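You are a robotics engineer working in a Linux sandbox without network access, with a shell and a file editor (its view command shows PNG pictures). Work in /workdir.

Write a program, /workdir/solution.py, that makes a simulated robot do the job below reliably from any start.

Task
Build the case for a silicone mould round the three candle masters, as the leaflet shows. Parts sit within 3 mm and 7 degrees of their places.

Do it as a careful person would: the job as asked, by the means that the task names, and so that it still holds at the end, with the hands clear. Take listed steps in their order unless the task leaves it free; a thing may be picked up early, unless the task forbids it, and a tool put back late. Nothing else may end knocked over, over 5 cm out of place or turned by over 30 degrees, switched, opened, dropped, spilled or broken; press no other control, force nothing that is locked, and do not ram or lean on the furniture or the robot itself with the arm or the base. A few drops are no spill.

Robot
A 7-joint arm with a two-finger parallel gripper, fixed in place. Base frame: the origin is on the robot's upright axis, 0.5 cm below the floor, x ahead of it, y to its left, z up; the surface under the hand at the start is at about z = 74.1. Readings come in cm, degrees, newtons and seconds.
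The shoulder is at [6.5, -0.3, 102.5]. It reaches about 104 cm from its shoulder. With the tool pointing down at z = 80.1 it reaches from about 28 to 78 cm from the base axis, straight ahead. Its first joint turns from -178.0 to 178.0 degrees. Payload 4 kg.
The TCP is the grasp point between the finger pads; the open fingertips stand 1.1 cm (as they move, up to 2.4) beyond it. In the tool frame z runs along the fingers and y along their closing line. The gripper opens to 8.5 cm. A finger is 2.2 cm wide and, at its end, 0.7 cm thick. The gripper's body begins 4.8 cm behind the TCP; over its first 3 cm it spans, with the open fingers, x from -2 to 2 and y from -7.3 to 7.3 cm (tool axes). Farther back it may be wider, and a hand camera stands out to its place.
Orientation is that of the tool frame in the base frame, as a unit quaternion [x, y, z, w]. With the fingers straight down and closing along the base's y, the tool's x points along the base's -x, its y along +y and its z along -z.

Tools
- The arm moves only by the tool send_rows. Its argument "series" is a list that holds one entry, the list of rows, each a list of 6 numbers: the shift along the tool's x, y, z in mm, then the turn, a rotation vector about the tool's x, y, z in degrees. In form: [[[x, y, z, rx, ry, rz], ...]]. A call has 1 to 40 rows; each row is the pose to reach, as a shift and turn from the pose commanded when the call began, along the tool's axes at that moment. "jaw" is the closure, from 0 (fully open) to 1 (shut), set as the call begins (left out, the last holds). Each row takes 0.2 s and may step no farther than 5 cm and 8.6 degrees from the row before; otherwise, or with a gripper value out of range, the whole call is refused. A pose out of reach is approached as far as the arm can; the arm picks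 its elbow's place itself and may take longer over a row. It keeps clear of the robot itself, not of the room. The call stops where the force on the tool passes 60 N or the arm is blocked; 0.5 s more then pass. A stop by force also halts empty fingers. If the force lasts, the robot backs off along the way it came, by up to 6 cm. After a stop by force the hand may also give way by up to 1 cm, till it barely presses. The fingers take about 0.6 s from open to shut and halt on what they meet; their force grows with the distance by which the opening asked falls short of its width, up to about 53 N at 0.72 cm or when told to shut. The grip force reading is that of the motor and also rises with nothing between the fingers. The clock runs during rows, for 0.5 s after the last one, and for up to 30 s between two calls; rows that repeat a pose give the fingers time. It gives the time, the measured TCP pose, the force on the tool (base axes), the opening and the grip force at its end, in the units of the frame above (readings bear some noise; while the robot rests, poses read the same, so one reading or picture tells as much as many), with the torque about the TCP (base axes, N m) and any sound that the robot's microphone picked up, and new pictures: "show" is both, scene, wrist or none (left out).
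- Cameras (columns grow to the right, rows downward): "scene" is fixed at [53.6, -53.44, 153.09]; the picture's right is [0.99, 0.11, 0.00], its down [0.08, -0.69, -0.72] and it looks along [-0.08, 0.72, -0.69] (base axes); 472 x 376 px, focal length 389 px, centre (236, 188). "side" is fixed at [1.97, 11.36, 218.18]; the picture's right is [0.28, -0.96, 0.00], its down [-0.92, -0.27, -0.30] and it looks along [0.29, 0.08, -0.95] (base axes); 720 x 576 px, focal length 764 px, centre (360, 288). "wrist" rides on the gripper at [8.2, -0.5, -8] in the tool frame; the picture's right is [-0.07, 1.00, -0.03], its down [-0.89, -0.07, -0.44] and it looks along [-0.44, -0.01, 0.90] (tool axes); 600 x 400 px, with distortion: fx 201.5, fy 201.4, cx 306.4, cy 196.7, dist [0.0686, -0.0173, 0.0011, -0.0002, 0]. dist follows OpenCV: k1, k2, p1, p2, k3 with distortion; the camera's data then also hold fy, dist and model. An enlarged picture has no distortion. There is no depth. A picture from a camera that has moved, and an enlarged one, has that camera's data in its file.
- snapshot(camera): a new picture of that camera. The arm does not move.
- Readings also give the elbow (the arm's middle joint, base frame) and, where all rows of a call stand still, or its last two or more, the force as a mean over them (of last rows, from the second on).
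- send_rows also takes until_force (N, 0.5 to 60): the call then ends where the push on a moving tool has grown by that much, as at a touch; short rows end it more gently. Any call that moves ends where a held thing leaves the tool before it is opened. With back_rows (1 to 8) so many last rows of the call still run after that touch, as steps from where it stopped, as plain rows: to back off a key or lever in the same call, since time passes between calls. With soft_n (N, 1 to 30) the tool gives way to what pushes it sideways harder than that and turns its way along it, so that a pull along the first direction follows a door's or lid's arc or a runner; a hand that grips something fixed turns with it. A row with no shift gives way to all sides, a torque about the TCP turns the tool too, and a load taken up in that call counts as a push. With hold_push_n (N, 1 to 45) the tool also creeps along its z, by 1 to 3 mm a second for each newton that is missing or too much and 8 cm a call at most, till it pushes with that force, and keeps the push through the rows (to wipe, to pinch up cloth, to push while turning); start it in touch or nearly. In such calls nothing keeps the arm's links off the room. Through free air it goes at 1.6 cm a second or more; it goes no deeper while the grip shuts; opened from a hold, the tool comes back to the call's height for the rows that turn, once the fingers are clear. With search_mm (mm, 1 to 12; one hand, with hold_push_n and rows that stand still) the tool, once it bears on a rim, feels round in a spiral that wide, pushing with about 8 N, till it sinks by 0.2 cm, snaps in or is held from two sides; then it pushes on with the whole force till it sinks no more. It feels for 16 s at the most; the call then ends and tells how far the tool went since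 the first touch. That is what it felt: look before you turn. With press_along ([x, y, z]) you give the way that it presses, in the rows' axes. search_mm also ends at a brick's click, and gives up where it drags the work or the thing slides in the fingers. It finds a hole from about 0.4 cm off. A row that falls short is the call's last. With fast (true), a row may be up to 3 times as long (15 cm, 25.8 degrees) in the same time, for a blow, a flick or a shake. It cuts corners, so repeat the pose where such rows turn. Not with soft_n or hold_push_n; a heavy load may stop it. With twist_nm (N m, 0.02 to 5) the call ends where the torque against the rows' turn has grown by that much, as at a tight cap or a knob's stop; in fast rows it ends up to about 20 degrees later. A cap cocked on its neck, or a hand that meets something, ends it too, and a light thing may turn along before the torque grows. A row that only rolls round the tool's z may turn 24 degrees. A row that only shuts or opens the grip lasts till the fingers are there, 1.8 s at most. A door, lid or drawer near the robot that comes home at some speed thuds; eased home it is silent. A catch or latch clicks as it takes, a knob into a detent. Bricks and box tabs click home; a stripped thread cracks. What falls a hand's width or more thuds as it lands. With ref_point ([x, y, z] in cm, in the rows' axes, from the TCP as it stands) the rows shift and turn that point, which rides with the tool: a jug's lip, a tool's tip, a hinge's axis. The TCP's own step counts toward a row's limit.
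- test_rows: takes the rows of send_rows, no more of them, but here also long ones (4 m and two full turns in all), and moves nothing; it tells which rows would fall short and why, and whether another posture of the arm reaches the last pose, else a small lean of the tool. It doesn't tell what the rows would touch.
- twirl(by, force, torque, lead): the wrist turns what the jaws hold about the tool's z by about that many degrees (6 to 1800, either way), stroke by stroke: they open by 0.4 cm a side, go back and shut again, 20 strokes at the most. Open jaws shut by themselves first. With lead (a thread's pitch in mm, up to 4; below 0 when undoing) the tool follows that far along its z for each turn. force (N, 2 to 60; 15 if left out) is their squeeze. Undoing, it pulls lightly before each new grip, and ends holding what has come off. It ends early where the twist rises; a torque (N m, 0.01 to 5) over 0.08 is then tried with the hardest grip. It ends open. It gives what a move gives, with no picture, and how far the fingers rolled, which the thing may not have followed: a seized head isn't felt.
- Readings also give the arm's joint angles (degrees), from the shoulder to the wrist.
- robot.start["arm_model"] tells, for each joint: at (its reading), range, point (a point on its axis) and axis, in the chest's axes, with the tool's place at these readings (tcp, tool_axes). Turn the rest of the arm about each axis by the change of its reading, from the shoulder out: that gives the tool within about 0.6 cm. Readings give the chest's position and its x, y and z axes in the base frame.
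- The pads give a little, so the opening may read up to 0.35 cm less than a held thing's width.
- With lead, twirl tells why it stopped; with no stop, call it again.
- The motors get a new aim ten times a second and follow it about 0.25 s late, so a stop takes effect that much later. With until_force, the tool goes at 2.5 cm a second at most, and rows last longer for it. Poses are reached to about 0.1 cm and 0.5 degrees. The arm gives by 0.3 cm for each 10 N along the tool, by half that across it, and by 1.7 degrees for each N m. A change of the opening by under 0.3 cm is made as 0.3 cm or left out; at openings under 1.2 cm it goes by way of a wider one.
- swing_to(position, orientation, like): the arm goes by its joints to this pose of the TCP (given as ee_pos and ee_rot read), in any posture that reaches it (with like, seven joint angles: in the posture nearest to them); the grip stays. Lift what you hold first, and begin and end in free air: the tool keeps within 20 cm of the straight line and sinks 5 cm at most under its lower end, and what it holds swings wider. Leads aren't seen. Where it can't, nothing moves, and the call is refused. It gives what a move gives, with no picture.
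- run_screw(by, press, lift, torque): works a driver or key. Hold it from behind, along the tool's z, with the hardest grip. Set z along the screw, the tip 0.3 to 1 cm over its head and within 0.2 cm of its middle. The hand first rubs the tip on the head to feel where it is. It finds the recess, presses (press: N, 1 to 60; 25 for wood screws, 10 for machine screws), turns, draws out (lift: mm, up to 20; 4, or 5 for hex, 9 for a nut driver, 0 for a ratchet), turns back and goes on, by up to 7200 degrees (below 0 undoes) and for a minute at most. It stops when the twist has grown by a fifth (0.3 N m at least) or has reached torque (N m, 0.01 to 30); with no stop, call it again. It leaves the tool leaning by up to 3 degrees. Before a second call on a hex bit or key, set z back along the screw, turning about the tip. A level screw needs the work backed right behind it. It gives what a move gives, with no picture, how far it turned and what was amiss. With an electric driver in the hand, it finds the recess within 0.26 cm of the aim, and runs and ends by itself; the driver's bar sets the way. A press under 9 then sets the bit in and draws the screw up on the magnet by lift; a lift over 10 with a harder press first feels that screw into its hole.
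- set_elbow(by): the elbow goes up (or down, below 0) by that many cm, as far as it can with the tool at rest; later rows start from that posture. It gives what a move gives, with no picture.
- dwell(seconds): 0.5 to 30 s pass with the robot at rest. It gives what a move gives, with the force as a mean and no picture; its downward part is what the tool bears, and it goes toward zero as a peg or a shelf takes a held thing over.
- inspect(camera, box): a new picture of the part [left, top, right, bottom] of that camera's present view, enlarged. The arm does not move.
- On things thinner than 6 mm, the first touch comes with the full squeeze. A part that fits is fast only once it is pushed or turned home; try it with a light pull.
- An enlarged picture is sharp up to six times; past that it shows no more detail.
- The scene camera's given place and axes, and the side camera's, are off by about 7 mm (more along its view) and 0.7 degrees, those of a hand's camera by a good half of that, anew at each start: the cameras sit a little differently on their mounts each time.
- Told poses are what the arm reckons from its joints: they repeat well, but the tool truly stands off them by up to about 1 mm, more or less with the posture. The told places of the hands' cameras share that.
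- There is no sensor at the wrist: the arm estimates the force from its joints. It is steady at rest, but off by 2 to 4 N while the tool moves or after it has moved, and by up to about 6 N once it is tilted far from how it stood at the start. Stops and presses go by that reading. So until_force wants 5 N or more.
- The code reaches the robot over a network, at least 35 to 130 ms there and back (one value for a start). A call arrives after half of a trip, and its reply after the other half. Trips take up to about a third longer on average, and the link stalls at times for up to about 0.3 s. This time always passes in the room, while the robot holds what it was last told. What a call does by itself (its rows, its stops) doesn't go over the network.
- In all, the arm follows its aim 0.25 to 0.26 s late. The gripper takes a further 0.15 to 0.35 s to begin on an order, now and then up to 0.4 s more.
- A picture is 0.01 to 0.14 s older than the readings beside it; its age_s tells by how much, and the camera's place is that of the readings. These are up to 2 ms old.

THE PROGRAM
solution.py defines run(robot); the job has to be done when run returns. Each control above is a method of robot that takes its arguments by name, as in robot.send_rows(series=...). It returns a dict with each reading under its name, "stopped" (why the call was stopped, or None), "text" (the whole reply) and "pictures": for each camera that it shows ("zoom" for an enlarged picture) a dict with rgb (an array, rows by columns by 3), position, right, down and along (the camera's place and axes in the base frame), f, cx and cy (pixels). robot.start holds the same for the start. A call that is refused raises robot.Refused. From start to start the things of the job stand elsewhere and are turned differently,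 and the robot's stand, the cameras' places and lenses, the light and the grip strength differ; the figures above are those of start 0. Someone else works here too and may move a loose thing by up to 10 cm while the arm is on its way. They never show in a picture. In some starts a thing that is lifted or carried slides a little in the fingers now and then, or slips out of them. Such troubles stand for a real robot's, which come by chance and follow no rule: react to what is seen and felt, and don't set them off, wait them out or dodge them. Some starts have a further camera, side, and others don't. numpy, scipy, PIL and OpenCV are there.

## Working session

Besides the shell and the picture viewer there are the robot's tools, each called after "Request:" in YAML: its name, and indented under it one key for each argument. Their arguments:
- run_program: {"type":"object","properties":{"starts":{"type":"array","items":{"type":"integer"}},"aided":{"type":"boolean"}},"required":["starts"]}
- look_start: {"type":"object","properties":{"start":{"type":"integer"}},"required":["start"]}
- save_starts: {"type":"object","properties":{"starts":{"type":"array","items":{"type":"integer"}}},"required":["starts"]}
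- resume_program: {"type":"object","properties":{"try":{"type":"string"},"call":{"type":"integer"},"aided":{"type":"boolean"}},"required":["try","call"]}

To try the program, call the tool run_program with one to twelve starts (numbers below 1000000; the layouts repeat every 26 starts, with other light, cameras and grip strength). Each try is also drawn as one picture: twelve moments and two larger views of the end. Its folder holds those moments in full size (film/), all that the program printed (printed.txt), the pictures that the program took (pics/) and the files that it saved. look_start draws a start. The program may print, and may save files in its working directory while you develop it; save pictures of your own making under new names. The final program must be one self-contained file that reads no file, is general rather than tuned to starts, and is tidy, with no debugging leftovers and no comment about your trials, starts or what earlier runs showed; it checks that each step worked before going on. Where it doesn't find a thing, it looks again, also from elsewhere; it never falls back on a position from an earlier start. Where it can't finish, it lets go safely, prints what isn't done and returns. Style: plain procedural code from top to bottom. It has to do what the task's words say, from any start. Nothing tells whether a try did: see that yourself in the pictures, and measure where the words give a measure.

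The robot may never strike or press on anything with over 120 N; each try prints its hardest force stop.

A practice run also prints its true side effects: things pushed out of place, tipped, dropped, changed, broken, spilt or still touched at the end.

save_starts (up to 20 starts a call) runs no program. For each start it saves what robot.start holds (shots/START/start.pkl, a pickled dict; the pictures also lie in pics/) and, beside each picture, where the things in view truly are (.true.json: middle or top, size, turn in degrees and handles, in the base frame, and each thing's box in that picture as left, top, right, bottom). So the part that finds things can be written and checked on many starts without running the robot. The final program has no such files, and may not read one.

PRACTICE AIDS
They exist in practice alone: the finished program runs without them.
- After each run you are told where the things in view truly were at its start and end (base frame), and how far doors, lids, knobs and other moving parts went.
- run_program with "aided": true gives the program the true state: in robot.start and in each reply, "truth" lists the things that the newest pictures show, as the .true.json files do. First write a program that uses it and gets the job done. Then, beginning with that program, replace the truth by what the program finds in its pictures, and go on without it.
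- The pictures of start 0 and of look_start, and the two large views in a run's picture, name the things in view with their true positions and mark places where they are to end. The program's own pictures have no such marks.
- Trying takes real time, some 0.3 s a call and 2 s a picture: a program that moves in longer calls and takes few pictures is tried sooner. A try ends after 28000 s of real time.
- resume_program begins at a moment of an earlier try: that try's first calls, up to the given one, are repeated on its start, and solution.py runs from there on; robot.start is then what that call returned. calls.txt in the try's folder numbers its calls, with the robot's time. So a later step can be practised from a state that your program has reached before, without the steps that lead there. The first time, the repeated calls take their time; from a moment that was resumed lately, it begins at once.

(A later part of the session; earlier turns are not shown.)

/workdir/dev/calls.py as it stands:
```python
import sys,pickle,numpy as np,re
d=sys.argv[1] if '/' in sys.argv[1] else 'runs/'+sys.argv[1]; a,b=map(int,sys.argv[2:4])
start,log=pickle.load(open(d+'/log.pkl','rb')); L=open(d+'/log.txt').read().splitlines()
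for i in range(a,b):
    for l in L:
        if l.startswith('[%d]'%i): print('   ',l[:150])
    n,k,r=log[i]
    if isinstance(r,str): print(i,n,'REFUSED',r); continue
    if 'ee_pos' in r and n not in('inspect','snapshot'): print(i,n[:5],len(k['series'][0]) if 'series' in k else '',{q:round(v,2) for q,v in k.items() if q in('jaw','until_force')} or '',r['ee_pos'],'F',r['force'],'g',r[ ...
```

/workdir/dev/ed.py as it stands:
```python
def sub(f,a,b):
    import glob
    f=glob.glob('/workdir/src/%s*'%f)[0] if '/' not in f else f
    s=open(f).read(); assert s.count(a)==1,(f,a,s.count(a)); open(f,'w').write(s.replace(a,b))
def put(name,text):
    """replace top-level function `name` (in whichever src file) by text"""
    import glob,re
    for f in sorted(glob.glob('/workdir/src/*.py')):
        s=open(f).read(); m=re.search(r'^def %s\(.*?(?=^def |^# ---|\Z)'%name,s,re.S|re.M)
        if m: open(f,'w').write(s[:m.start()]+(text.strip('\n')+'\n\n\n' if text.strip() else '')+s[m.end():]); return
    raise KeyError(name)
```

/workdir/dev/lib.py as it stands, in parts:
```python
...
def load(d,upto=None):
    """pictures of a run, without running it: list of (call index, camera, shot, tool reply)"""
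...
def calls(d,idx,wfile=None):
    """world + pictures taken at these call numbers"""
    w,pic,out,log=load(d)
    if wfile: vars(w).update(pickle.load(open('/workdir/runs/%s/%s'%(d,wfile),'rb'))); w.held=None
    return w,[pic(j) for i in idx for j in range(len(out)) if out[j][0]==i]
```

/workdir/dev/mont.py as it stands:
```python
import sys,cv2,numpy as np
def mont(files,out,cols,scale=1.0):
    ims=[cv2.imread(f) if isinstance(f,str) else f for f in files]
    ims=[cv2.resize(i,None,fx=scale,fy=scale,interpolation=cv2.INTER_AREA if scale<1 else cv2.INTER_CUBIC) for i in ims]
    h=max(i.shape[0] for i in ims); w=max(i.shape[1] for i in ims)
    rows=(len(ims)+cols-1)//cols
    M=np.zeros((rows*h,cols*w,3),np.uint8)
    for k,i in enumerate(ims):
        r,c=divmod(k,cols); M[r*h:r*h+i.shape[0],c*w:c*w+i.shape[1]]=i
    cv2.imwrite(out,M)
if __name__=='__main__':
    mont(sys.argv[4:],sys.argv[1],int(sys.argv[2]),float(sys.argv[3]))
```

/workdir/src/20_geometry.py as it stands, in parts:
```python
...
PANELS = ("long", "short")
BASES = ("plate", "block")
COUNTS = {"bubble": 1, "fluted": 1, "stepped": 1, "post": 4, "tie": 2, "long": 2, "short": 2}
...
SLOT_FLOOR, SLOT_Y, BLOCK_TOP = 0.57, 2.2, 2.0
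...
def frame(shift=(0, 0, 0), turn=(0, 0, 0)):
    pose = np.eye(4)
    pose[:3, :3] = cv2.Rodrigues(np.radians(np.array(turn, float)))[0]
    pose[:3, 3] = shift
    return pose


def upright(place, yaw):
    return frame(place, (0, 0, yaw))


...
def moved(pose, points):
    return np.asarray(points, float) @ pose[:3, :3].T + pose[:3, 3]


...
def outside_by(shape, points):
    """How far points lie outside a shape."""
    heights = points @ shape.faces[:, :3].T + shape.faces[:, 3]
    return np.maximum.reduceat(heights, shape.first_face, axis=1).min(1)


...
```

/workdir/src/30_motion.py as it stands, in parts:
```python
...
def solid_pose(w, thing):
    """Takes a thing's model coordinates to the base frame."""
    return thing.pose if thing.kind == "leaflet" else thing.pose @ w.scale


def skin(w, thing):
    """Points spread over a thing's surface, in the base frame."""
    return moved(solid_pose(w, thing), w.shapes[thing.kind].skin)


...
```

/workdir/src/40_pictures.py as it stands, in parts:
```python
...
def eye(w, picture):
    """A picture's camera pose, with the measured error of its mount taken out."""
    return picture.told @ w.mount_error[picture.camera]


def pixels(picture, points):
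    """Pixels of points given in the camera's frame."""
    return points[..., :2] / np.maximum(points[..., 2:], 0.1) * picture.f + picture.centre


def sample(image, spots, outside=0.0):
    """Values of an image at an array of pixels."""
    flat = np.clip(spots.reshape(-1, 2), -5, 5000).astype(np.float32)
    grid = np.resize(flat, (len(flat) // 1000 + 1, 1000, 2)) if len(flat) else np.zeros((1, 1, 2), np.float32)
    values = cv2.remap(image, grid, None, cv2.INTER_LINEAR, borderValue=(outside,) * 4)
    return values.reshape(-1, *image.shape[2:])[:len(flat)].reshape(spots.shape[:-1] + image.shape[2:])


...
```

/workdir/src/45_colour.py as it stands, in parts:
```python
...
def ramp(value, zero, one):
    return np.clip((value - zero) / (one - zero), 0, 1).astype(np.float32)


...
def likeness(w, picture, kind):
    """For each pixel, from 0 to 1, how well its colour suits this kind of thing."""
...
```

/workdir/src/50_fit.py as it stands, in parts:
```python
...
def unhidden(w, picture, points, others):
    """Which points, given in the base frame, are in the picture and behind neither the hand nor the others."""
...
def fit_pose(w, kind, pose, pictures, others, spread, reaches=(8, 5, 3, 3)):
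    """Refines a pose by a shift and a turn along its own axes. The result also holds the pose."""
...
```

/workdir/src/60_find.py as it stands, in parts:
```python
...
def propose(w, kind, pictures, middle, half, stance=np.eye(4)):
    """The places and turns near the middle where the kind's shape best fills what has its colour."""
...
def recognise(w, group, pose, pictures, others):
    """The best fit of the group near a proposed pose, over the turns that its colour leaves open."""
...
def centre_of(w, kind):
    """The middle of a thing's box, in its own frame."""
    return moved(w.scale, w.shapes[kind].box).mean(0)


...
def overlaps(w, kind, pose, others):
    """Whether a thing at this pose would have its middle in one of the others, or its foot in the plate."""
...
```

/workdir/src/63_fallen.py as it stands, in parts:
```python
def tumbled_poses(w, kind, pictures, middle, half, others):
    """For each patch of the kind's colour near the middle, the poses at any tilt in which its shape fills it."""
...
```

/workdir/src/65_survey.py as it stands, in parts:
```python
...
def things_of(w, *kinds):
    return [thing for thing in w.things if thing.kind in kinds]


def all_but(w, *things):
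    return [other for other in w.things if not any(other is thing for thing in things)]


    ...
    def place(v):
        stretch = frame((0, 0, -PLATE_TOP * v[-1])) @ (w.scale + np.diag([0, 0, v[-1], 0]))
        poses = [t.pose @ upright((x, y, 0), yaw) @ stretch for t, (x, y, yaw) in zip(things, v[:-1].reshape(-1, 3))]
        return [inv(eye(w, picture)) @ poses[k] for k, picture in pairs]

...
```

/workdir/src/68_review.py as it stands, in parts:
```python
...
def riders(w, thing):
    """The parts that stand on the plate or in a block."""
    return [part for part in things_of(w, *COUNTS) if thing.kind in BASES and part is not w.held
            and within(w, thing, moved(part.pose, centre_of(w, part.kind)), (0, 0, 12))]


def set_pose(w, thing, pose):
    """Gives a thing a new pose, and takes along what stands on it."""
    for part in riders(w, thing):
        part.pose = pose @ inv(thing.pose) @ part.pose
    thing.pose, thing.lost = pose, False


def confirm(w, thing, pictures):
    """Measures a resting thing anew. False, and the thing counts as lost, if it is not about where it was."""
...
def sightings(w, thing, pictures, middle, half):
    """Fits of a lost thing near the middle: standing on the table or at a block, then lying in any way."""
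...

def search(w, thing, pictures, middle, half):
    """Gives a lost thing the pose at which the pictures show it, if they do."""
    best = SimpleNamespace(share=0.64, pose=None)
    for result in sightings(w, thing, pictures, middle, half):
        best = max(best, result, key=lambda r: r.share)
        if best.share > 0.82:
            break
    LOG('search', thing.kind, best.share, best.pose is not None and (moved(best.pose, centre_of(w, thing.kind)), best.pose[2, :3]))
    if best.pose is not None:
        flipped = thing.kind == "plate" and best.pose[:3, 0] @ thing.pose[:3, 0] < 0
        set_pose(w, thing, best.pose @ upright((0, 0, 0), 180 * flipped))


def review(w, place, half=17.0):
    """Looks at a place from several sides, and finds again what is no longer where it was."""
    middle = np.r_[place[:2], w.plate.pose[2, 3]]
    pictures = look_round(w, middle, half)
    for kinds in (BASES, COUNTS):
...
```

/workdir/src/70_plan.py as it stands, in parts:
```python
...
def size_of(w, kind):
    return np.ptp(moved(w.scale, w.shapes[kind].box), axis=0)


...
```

View /tmp/a.png

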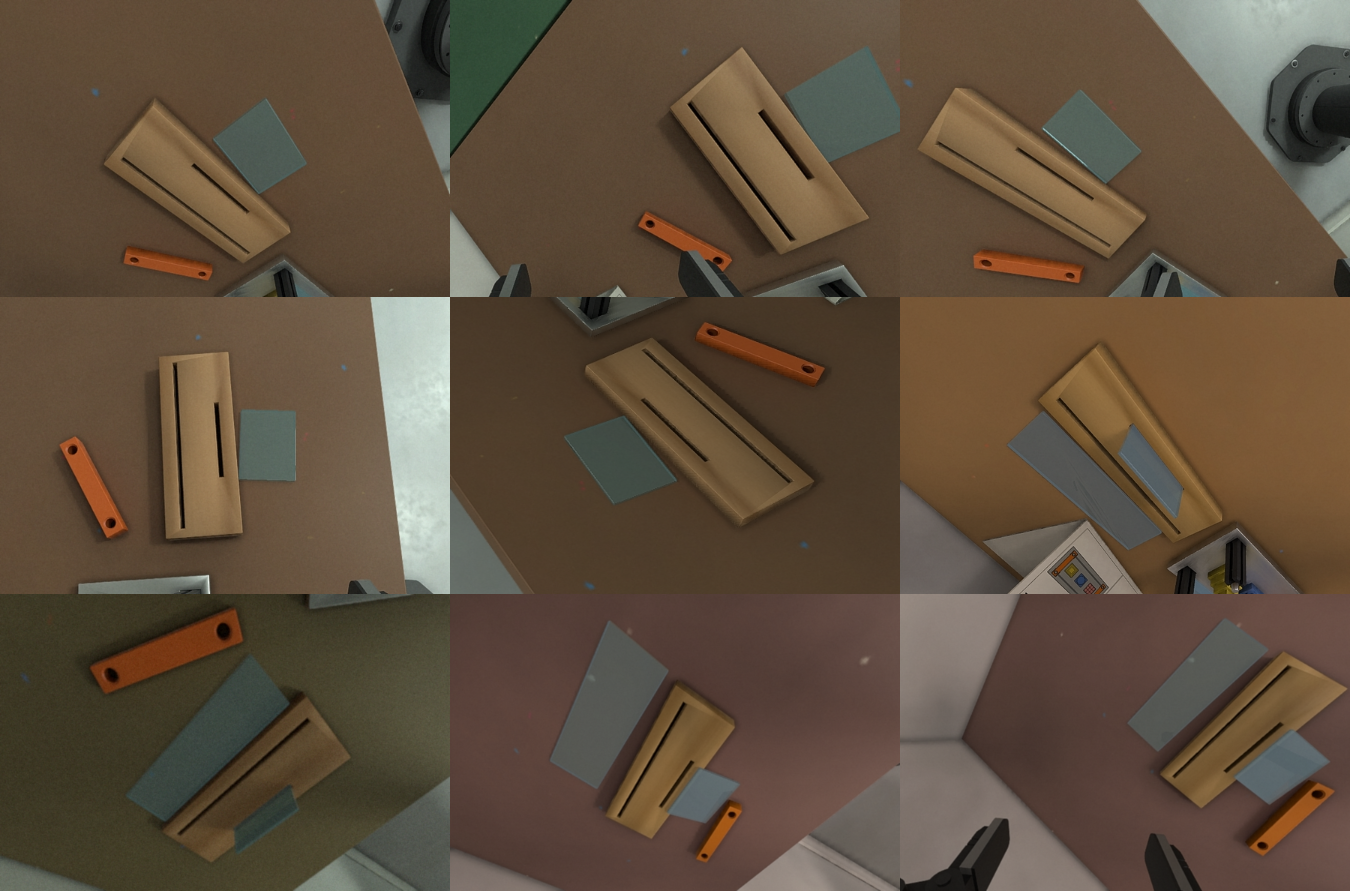

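```bash
cd /workdir; cat > dev/t10.py <<'E'
from lib import *
def LOG(*a): pass
def case(d,n):
    L=open('runs/%s/log.txt'%d).read().splitlines(); num=lambda l:int(l.split(']')[0][1:])
    l=[l for l in L if l.startswith('[%d] REVIEW'%n)][0]; place=np.array(l.split('[')[2].rstrip(']').split(),float)
    m=min(num(l) for l in L if l[0]=='[' and num(l)>n); w,P=calls(d,range(n,m),'wr%d.pkl'%n); middle=np.r_[place[:2],w.plate.pose[2,3]]
    if not hasattr(w,'wall'): w.wall=pickle.load(open('runs/%s/wall.pkl'%d,'rb')); w.failed_grasps=[]
    for t in things_of(w,*BASES,*COUNTS):
        if norm(t.pose[:2,3]-middle[:2])<17: confirm(w,t,P)
    return w,P,middle
if __name__=='__main__':
  for a in sys.argv[1:]:
    d,n=a.split(':'); w,P,middle=case(d,int(n))
    for t in w.things:
        if t.lost:
            t0=time.time(); print(a,t.kind,len(P))
            for r in sightings(w,t,P,middle,24):
                if r.share>.5: print('   %.2f'%r.share,r.in_view.sum(),moved(r.pose,centre_of(w,t.kind)),r.pose[2,:3],'%.0fs'%(time.time()-t0))
E
python3 dev/t10.py 018_start0:389 018_start0:411 018_start7:268 018_start7:244 018_start2:273 018_start6:326; python3 dev/calls.py 018_start0 399 409 | cut -c1-170; python3 dev/calls.py 018_start7 278 282 | cut -c1-170;  python3 dev/calls.py 018_start6 337 362 | cut -c1-150 | head -12
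```

```text
    confirm tie [ 0.01  0.    0.02 -0.1  -0.04  0.07] [113 119  76 145 130] [113 119  86 156 130]
    confirm short [-0.08  0.08 -0.1  -0.04  0.1  -0.59] [ 47   1  69  42 102] [124  83 146 151 202]
    confirm block [-0.01 -0.02  0.   -0.    0.    0.  ] [104 133 130 144  99] [130 154 154 152 128]
018_start0:389 short 5
   0.59 1010 [70.87 -3.93 79.3 ] [-0.    0.02  1.  ] 1s
   0.64 681 [67.39 -7.41 74.32] [-0.01  1.   -0.04] 2s
   0.58 433 [ 55.52 -20.4   78.21] [-0.96  0.28 -0.02] 3s
   0.53 297 [59.99 13.44 77.29] [-0.26 -0.47  0.84] 3s
    confirm plate [-0.35  0.75  0.    0.   -0.    3.51] [161 111 105  72 164] [162 112 105  72 165]
    confirm fluted [ 0.03 -0.03  0.04  0.02 -0.06 -0.47] [  0  76 118 134  58] [  0  80 127 140  58]
    confirm stepped [ 0.06 -0.08  0.03  0.09 -0.06 -0.11] [41 90 17 95 34] [ 41 103  17  98  34]
    confirm post [-0.11 -0.11 -0.01 -0.09 -0.08  1.13] [125 126   6  69 122] [132 182   6  81 128]
    confirm post [-0.07 -0.03  0.05 -0.15 -0.05  0.11] [42  0 16 13 48] [118   0 100  50 130]
    confirm long [ 0.    0.03 -0.02  0.39 -0.02 -0.19] [ 35  64   7 113  44] [ 38  64  14 113  44]
    confirm short [ 0.14 -0.09  0.02  0.7  -1.33 -0.26] [67 45 51 61 68] [163 202 150 202 202]
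    confirm long [-0.   -0.1   0.01  0.58  0.   -0.92] [119  27 156 158 149] [119  58 161 158 149]
018_start0:411 post 5
   0.87 706 [75.72 12.53 75.07] [-0.03  1.   -0.  ] 1s
   0.52 729 [73.69  7.63 81.83] [0.54 0.66 0.53] 2s
018_start0:411 short 5
   0.70 161 [74.18 -1.49 76.77] [0.05 0.16 0.99] 1s
   0.54 947 [66.26 21.02 82.05] [0.04 1.   0.01] 2s
   0.51 541 [59.82 21.57 81.14] [-1.    0.02 -0.  ] 3s
    confirm tie [ 0.09  0.3   0.01  0.02  0.03 -5.38] [128 112 148 155 156] [156 118 156 156 156]
    confirm long [ 0.   -0.01  0.02  0.05 -0.18 -0.17] [195 199 172 156 240] [256 252 172 156 256]
    confirm short [ 0.04  0.02 -0.16  0.04  0.    2.29] [15 13 28  7  2] [157 123 145 191 115]
    confirm block [ 0.02  0.04 -0.    0.    0.   -0.01] [136 117 112 107 131] [154 154 154 154 154]
018_start7:268 short 5
   0.56 987 [35.03 63.24 77.18] [0.   0.15 0.99] 1s
   0.78 996 [26.86 59.99 73.52] [ 0.   -0.93  0.36] 2s
    confirm tie [-0.02  0.03  0.03  0.18  0.09 -0.1 ] [135 155 149 156 155] [156 156 156 156 156]
    confirm long [-0.12  0.07 -0.01 -0.1   0.04 -0.14] [32 33  1  7 10] [183 171 176 217 148]
    confirm short [-0.03  0.01  0.07  0.01  0.01 -0.06] [ 90   0 127 127 127] [ 91   0 127 127 127]
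    confirm block [-0.05  0.03 -0.    0.    0.   -0.02] [103  86 146 137 148] [119  90 154 154 150]
018_start7:244 long 5
   0.85 1274 [38.58 68.15 72.56] [ 0.01  1.   -0.01] 2s
    confirm post [-0.06 -0.09  0.02 -0.03  0.14  0.21] [ 37   0   7 167  87] [ 37   0  11 172  87]
    confirm post [ 0.05  0.09 -0.08  0.27  0.01  3.27] [114  66 101 191 123] [123 100 108 239 123]
    confirm long [ 0.24  0.04 -0.04 -0.02  0.02 -0.92] [33 41 22 63 56] [173 218 139 178 170]
    confirm short [ 0.06 -0.07 -0.08  0.11  0.02 -0.13] [120  80 123 115 125] [125  83 125 125 125]
    confirm block [ 0.04 -0.07 -0.    0.    0.   -0.02] [111 116  53 145 127] [154 134 154 148 131]
018_start2:273 long 5
   0.54 979 [76.42 15.93 76.72] [0.02 0.25 0.97] 1s
   0.92 1127 [82.54 25.72 73.18] [ 0.    1.   -0.01] 2s
   0.52 381 [65.57 31.31 74.73] [-1.    0.01  0.02] 3s
    confirm tie [-0.07 -0.05  0.1  -0.1   0.03  0.23] [149  75  54 134] [156  77  72 134]
    confirm long [-0.01 -0.06 -0.17  0.05 -0.01  0.22] [69 37 31 10] [180 122 157 171]
    confirm short [-0.03  0.06 -0.11 -0.06  0.04 -0.01] [  3  39 112 125] [  3  40 125 125]
    confirm block [ 0.03  0.06 -0.    0.    0.    0.05] [ 52  61 141 149] [103  68 154 154]
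018_start6:326 long 4
   0.68 916 [ 5.58 61.05 79.5 ] [-0. -0.  1.] 1s
   1.00 800 [ 6.83 67.13 74.85] [0.   1.   0.02] 2s
   1.00 800 [ 6.83 67.13 74.85] [0.   1.   0.02] 2s
    [399] TRUTH short wall panel [65.9, -7.1, 74.3] 120.0 90 z0 0.1
    [399] == short 689.6 cost 36 pick [44.  1.] put [-43.  -0.] x-2.3 w6.7 r63 -> SLOT[-1.  0. -0.]
399 swing   [60.34, 10.43, 90.71] F [0.7, -3.0, -0.4] g 8.47 0.0  
400 swing   [64.99, 13.32, 88.55] F [1.9, -1.0, 1.4] g 8.47 0.0  
    [403] confirm short [-0.1  -0.1   0.05 -0.06  0.47 -0.31] [92 31] [137  61]
403 send_ 6 {'jaw': 0.0} [64.99, 13.33, 88.55] F [1.9, -0.9, 1.4] g 8.47 0.1  
404 send_ 7 {'until_force': 12} [64.92, 13.39, 77.39] F [2.2, 1.1, 2.9] g 8.47 0.2  
    [406] still [ 0.04 -0.02  0.05  0.15 -0.07 -0.17] [62] [105]
406 send_ 6 {'jaw': 1.0} [65.03, 13.03, 78.12] F [-2.8, -4.9, 14.5] g 2.99 52.6  
407 send_ 8  [64.96, 13.34, 88.58] F [2.0, -0.6, 0.3] g 2.12 52.2  
    [408] GRASP FAILED None 2.12 11.2
408 send_ 6 {'jaw': 0.0} [64.97, 13.34, 88.57] F [1.9, -0.7, 0.8] g 8.53 0.0  
    [278] TRUTH short wall panel [26.9, 60.0, 73.6] 130.0 111 z0 -0.0
    [278] TRUTH tie bar [20.5, 59.7, 73.1] -130.0 0 z0 0.1
    [278] == long 475.5 cost 36 pick [-29.  -1.] put [60.  0.] x-5.0 w6.2 r73 -> SLOT[-1.  0. -0.]
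278 swing   [35.65, 72.25, 86.09] F [0.2, -3.0, 0.9] g 8.5 0.1  
    [281] confirm long [-0.15  0.02 -0.   -0.23  0.3   0.7 ] [127 245] [164 256]
    [281] REVIEW [36.17 66.23 72.54]
281 swing   [38.54, 56.8, 99.82] F [1.7, -2.5, -1.0] g 8.5 0.1  
    [337] TRUTH long wall panel [6.8, 67.2, 74.8] 133.0 90 z0 0.0
    [337] == long 572.2 cost 3 pick [-0.  0.] put [0. 0.] x0.0 w2.3 r70 -> TABLE[0. 0. 1.]
337 swing   [16.72, 68.97, 88.52] F [0.1, -0.5, -0.4] g 8.51 0.2  
    [340] confirm tie [ 0.05  0.03 -0.11  0.08  0.05 -0.04] [146 133] [156 133]
340 send_ 6 {'jaw': 0.5} [16.71, 68.97, 88.55] F [0.0, -0.6, -0.5] g 4.29 0.1  
341 send_ 7 {'until_force': 12} [16.69, 69.06, 77.28] F [0.2, 0.6, 0.1] g 4.29 0.0  
    [343] still [-0.08 -0.01 -0.03 -0.12 -0.35 -0.03] [140] [156]
343 send_ 6 {'jaw': 1.0} [16.69, 69.07, 77.32] F [0.5, 0.4, 0.7] g 2.28 48.4  
344 send_ 8  [16.65, 69.06, 88.52] F [0.8, -0.1, -1.1] g 2.28 49.1  
    [347] hold  [-0.21  0.01 -0.04] [0.11 1.65 0.04] [106  81] [128  82]
347 send_ 2  [16.69, 69.04, 88.89] F [1.1, 0.0, -1.1] g 2.28 49.0  
348 swing   [46.49, 18.3, 88.59] F [0.6, -0.3, -0.8] g 2.28 48.6  
```

```bash
cd /workdir && cat > /tmp/e.py <<'E'
import sys; sys.path.insert(0,'dev')
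from ed import *
put('sightings','''
def sightings(w, thing, pictures, middle, half, others):
    """Fits of a lost thing near the middle: resting on the table or at a block, then lying in any way."""
    kind, guesses = thing.kind, []
    if kind in PANELS:
        for block in things_of(w, "block"):
            shifts = product((0, -3, 3), (-SLOT_Y, SLOT_Y), (SLOT_FLOOR, BLOCK_TOP))
            if norm(block.pose[:3, 3] - middle) < half:
                guesses.append([block.pose @ frame(moved(w.scale, shift)) for shift in shifts])
        flat = frame((0, 0, size_of(w, kind)[1] / 2), (90, 0, 0)) @ frame(-centre_of(w, kind))
        guesses += [[pose @ inv(flat) @ upright((0, 0, 0), yaw) @ flat for yaw in (0, 90)]
                    for pose in propose(w, kind, pictures, middle, half, flat) if not overlaps(w, kind, pose, others)][:4]
    else:
        group = [(member.kind, inv(thing.pose) @ member.pose) for member in [thing] + riders(w, thing)]
        poses = [pose for pose in propose(w, kind, pictures, middle, half) if not overlaps(w, kind, pose, others)]
        for pose in poses[:6]:
            yield [recognise(w, group, pose, pictures, others)]
    for poses in chain(guesses, [] if kind in BASES else tumbled_poses(w, kind, pictures, middle, half, others)):
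        yield [fit_pose(w, kind, pose, pictures, others, (1, 1, 1, 15, 15, 15), (16, 11, 8, 5, 3)) for pose in poses]


def credibility(w, kind, result, pictures, others):
    """How much a fit is to be believed, from 0 to 1: by its edges, by its colour and by the room it has."""
    solid = result.pose @ w.scale
    inside = [outside_by(w.shapes[other.kind], moved(inv(solid_pose(w, other)) @ solid, w.shapes[kind].skin)) < -0.3
              for other in others if other.kind in COUNTS]
    if overlaps(w, kind, result.pose, others) or np.sum(inside) > 2:
        return 0.0
    core = moved(result.pose, (moved(w.scale, w.shapes[kind].skin[::3]) * 3 + centre_of(w, kind)) / 4)
    colours = [sample(likeness(w, p, kind), pixels(p, moved(inv(eye(w, p)), core)))[unhidden(w, p, core, others)]
               for p in pictures]
    result.colour = np.concatenate(colours + [[0]]).mean()
    return result.on_edge.sum() / (result.in_view.sum() + 50) * ramp(result.colour, 0.15, 0.35)
''')
put('search','''
def search(w, thing, pictures, middle, half):
    """Gives a lost thing the pose at which the pictures show it, if they do."""
    others = [other for other in all_but(w, thing, *riders(w, thing)) if not other.lost]
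    pose, most = None, 0.6
    for results in sightings(w, thing, pictures, middle, half, others):
        for result in results:
            belief = credibility(w, thing.kind, result, pictures, others) if result.share > most else 0
            if belief > most:
                pose, most = result.pose, belief
        if most > 0.76:
            break
    LOG('search', thing.kind, most, pose is not None and (moved(pose, centre_of(w, thing.kind)), pose[2, :3]))
    if pose is not None:
        flipped = thing.kind == "plate" and pose[:3, 0] @ thing.pose[:3, 0] < 0
        set_pose(w, thing, pose @ upright((0, 0, 0), 180 * flipped))
''')
sub('dev/t10.py','''            for r in sightings(w,t,P,middle,24):
                if r.share>.5: print('   %.2f'%r.share,''','''            others=[o for o in all_but(w,t,*riders(w,t)) if not o.lost]
            for rs in sightings(w,t,P,middle,24,others):
                r=max(rs,key=lambda r:r.share); c=credibility(w,t.kind,r,P,others)
                if r.share>.55: print('   %.2f cred %.2f col %.2f'%(r.share,c,getattr(r,'colour',-1)),''')
sub('dev/t10.py','def LOG(*a): pass','import lib; lib.LOG=lambda *a:0')
E
python3 /tmp/e.py; grep -B40 "search" runs/01[5678]*/log.txt | grep -E "REVIEW" | sed -E 's/runs\/([^/]*).*-\[([0-9]+)\] REVIEW.*/\1:\2/' | grep -vE "016_start(29|31)" | tr '\n' ' ' > /tmp/cases; cat /tmp/cases; python3 dev/t10.py $(cat /tmp/cases) 2>&1 | cut -c1-110
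```

```text
015_start14:92 015_start22:65 015_start22:144 015_start22:157 015_start22:170 015_start22:181 015_start22:192 015_start22:203 015_start22:214 015_start22:225 015_start22:237 015_start22:302 016_start32:212 016_start32:350 016_start34:324 016_start38:87 017_start34:77 018_start0:223 018_start0:243 018_start0:267 018_start0:318 018_start0:365 018_start0:389 018_start0:411 018_start0:431 018_start2:223 018_start2:273 018_start6:104 018_start6:282 018_start6:326 018_start7:244 018_start7:268 015_start14:92 bubble 5
   0.93 cred 0.85 col 1.00 550 [32.06 79.36 78.36] [0. 0. 1.] 0s
   0.94 cred 0.88 col 1.00 684 [32.07 79.35 78.39] [-0.01 -0.    1.  ] 8s
015_start22:65 bubble 4
   0.91 cred 0.84 col 0.99 581 [44.25 56.47 87.43] [0. 0. 1.] 0s
   0.90 cred 0.83 col 0.99 586 [44.25 56.45 87.44] [-0.01 -0.    1.  ] 7s
015_start22:144 post 5
   0.61 cred 0.52 col 0.56 286 [31.64 18.27 97.52] [-0.37  0.89  0.27] 3s
015_start22:157 post 5
015_start22:170 post 4
   0.72 cred 0.59 col 0.99 217 [25.16 30.11 90.02] [0.1  0.05 0.99] 1s
015_start22:181 post 4
   0.82 cred 0.65 col 0.99 198 [25.03 32.94 87.85] [-0.88  0.12 -0.46] 1s
015_start22:192 post 4
   0.82 cred 0.65 col 0.99 193 [24.66 33.21 87.74] [-0.86  0.11 -0.49] 1s
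015_start22:203 post 4
   0.75 cred 0.59 col 0.99 191 [24.97 32.7  87.3 ] [-0.78 -0.1   0.62] 1s
   0.57 cred 0.51 col 0.45 461 [41.9  26.93 94.26] [-0.83 -0.    0.55] 3s
015_start22:214 post 4
   0.70 cred 0.56 col 0.98 201 [23.07 31.3  89.11] [0.09 0.   1.  ] 1s
   0.63 cred 0.55 col 0.60 348 [52.79 61.2  93.81] [0.34 0.18 0.92] 2s
   0.56 cred 0.50 col 0.49 446 [42.01 27.06 95.42] [0.01 0.96 0.29] 2s
   0.58 cred 0.50 col 0.49 316 [31.62 46.24 95.58] [-0.91  0.42 -0.06] 3s
015_start22:225 post 4
   0.76 cred 0.63 col 0.96 254 [25.07 31.24 92.68] [-0.6   0.06  0.8 ] 1s
   0.62 cred 0.55 col 0.50 377 [30.77 47.33 93.62] [-0.97  0.24  0.06] 2s
   0.56 cred 0.50 col 0.52 437 [41.92 27.14 95.31] [ 0.    0.95 -0.3 ] 3s
015_start22:237 post 5
   0.93 cred 0.87 col 0.99 749 [38.73 35.49 85.64] [ 0.01  1.   -0.01] 2s
   0.93 cred 0.86 col 1.00 621 [38.22 26.71 85.69] [-0.  1.  0.] 2s
   0.55 cred 0.52 col 0.60 724 [40.62 27.92 89.19] [-0.55 -0.39  0.74] 3s
   0.79 cred 0.50 col 0.99 85 [23.3  20.99 87.83] [0.18 0.7  0.7 ] 4s
015_start22:237 post 5
   0.93 cred 0.87 col 0.99 749 [38.73 35.49 85.64] [ 0.01  1.   -0.01] 1s
   0.93 cred 0.86 col 1.00 621 [38.22 26.71 85.69] [-0.  1.  0.] 2s
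   0.55 cred 0.52 col 0.60 724 [40.62 27.92 89.19] [-0.55 -0.39  0.74] 3s
   0.79 cred 0.50 col 0.99 85 [23.3  20.99 87.83] [0.18 0.7  0.7 ] 4s
015_start22:302 post 5
   0.85 cred 0.80 col 0.91 718 [52.33  7.28 89.37] [0. 0. 1.] 0s
   0.88 cred 0.83 col 0.92 860 [52.33  7.27 89.4 ] [-0.  0.  1.] 1s
016_start32:212 post 5
   0.87 cred 0.82 col 0.78 909 [47.55 32.94 76.99] [-0.94 -0.13  0.32] 1s
016_start32:350 short 4
   0.94 cred 0.86 col 0.49 498 [-0.25 59.9  78.05] [-0.   -0.01  1.  ] 1s
   0.94 cred 0.86 col 0.48 498 [-0.25 59.9  78.05] [0.   0.01 1.  ] 2s
   0.87 cred 0.00 col -1.00 119 [20.69 49.04 78.83] [-0.86 -0.49 -0.14] 2s
   0.58 cred 0.50 col 0.42 333 [-22.11  78.38  77.09] [-0.01  0.53  0.85] 3s
016_start34:324 tie 5
   0.83 cred 0.77 col 0.98 624 [12.97 58.88 65.37] [0. 0. 1.] 0s
   0.83 cred 0.77 col 0.97 624 [12.87 58.91 65.25] [-0.    1.   -0.03] 1s
016_start38:87 fluted 5
   0.91 cred 0.84 col 1.00 646 [ 5.43 67.56 77.01] [0. 0. 1.] 0s
   0.94 cred 0.88 col 1.00 789 [ 5.44 67.56 77.06] [-0. -0.  1.] 3s
017_start34:77 bubble 5
   0.92 cred 0.85 col 0.98 599 [35.98 44.72 67.08] [0. 0. 1.] 0s
   0.90 cred 0.85 col 0.98 809 [35.98 44.72 67.1 ] [ 0. -0.  1.] 7s
018_start0:243 long 5
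   0.98 cred 0.92 col 0.81 744 [74.57 -1.24 77.93] [-0.  0.  1.] 1s
   0.61 cred 0.58 col 0.35 1226 [72.55 -3.17 79.72] [-0.    0.84  0.55] 2s
   0.61 cred 0.00 col -1.00 817 [70.72  5.54 78.03] [-0.   -0.27  0.96] 3s
   0.84 cred 0.68 col 0.45 210 [86.91 27.76 74.3 ] [ 0.01  1.   -0.04] 4s
018_start0:267 long 5
   0.94 cred 0.88 col 0.80 740 [74.6  -1.27 77.89] [-0.    0.01  1.  ] 1s
   0.94 cred 0.88 col 0.80 740 [74.6  -1.27 77.89] [ 0.   -0.01  1.  ] 2s
   0.62 cred 0.58 col 0.47 821 [71.12  5.05 77.98] [0.   0.27 0.96] 3s
018_start0:318 long 5
   0.62 cred 0.58 col 0.50 734 [42.97 59.75 77.8 ] [-0.01  0.01  1.  ] 1s
   1.00 cred 0.96 col 0.61 1264 [43.06 57.82 79.41] [0. 0. 1.] 2s
018_start0:365 short 5
   0.91 cred 0.85 col 0.81 691 [70.86 -3.9  77.92] [-0.   -0.01  1.  ] 1s
   0.60 cred 0.37 col 0.29 476 [ 54.04 -17.71  77.1 ] [-0.04  0.28  0.96] 3s
   0.69 cred 0.00 col -1.00 86 [59.5  17.18 77.55] [-0.89  0.45 -0.1 ] 3s
018_start0:389 short 5
   0.71 cred 0.00 col -1.00 502 [74.36 -1.37 75.06] [0.   0.14 0.99] 1s
   0.90 cred 0.86 col 0.93 945 [65.89 -7.02 74.3 ] [-0.02  1.   -0.04] 1s
   0.64 cred 0.60 col 0.85 681 [67.39 -7.41 74.32] [-0.01  1.   -0.04] 2s
   0.58 cred 0.26 col 0.25 433 [ 55.52 -20.4   78.21] [-0.96  0.28 -0.02] 3s
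018_start0:411 post 5
   0.94 cred 0.00 col -1.00 744 [76.3  11.56 75.06] [ 0.03  1.   -0.  ] 1s
   0.90 cred 0.00 col -1.00 347 [72.55 20.07 78.48] [0. 0. 1.] 3s
018_start0:411 short 5
   0.70 cred 0.00 col 0.00 161 [74.18 -1.49 76.77] [0.05 0.16 0.99] 1s
   0.69 cred 0.00 col -1.00 137 [67.   29.74 77.02] [0.06 0.09 0.99] 2s
018_start0:431 tie 5
   0.98 cred 0.91 col 0.99 624 [87.43  9.46 74.86] [0. 0. 1.] 0s
   0.99 cred 0.93 col 0.99 758 [87.45  9.45 74.9 ] [-0.01 -0.08  1.  ] 1s
018_start2:223 long 5
   0.99 cred 0.93 col 0.67 832 [45.2  64.24 77.55] [ 0.08 -0.07  0.99] 1s
   0.98 cred 0.93 col 0.67 833 [45.21 64.23 77.55] [ 0.09 -0.07  0.99] 2s
   0.61 cred 0.57 col 0.38 590 [35.13 88.96 75.52] [ 0.   -0.68  0.73] 2s
018_start2:273 long 5
   0.92 cred 0.88 col 0.82 1127 [82.54 25.72 73.18] [ 0.    1.   -0.01] 1s
   0.92 cred 0.88 col 0.82 1127 [82.54 25.72 73.18] [ 0.    1.   -0.01] 2s
018_start6:104 fluted 5
   0.86 cred 0.80 col 1.00 652 [-5.86 84.27 77.05] [0. 0. 1.] 0s
   0.89 cred 0.84 col 1.00 821 [-5.85 84.26 77.09] [-0.  0.  1.] 3s
018_start6:282 long 4
   0.99 cred 0.92 col 0.79 587 [59.81 35.26 78.16] [ 0.   -0.09  1.  ] 1s
   0.99 cred 0.92 col 0.79 587 [59.81 35.26 78.16] [ 0.   -0.09  1.  ] 2s
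   0.61 cred 0.56 col 0.64 634 [54.86 38.52 78.29] [-0.01  0.17  0.98] 3s
018_start6:326 long 4
   0.68 cred 0.00 col 0.00 916 [ 5.58 61.05 79.5 ] [-0. -0.  1.] 1s
   1.00 cred 0.94 col 0.90 800 [ 6.83 67.13 74.85] [-0.    1.   -0.01] 1s
   1.00 cred 0.94 col 0.90 800 [ 6.83 67.13 74.85] [0.   1.   0.02] 2s
   1.00 cred 0.94 col 0.90 800 [ 6.83 67.13 74.85] [0.   1.   0.02] 3s
018_start7:244 long 5
   0.64 cred 0.00 col -1.00 666 [33.36 64.45 72.87] [0.03 0.17 0.98] 1s
   0.85 cred 0.82 col 0.88 1274 [38.58 68.15 72.56] [-0.01  1.    0.01] 1s
   0.68 cred 0.00 col -1.00 549 [32.26 65.93 72.55] [0.09 1.   0.03] 1s
   0.85 cred 0.82 col 0.88 1274 [38.58 68.15 72.56] [ 0.01  1.   -0.01] 2s
018_start7:268 short 5
   0.56 cred 0.16 col 0.21 987 [35.03 63.24 77.18] [0.   0.15 0.99] 1s
   0.79 cred 0.75 col 1.00 995 [26.85 59.99 73.55] [-0.01  0.93  0.36] 1s
   0.78 cred 0.74 col 1.00 996 [26.86 59.99 73.52] [ 0.   -0.93  0.36] 2s
```

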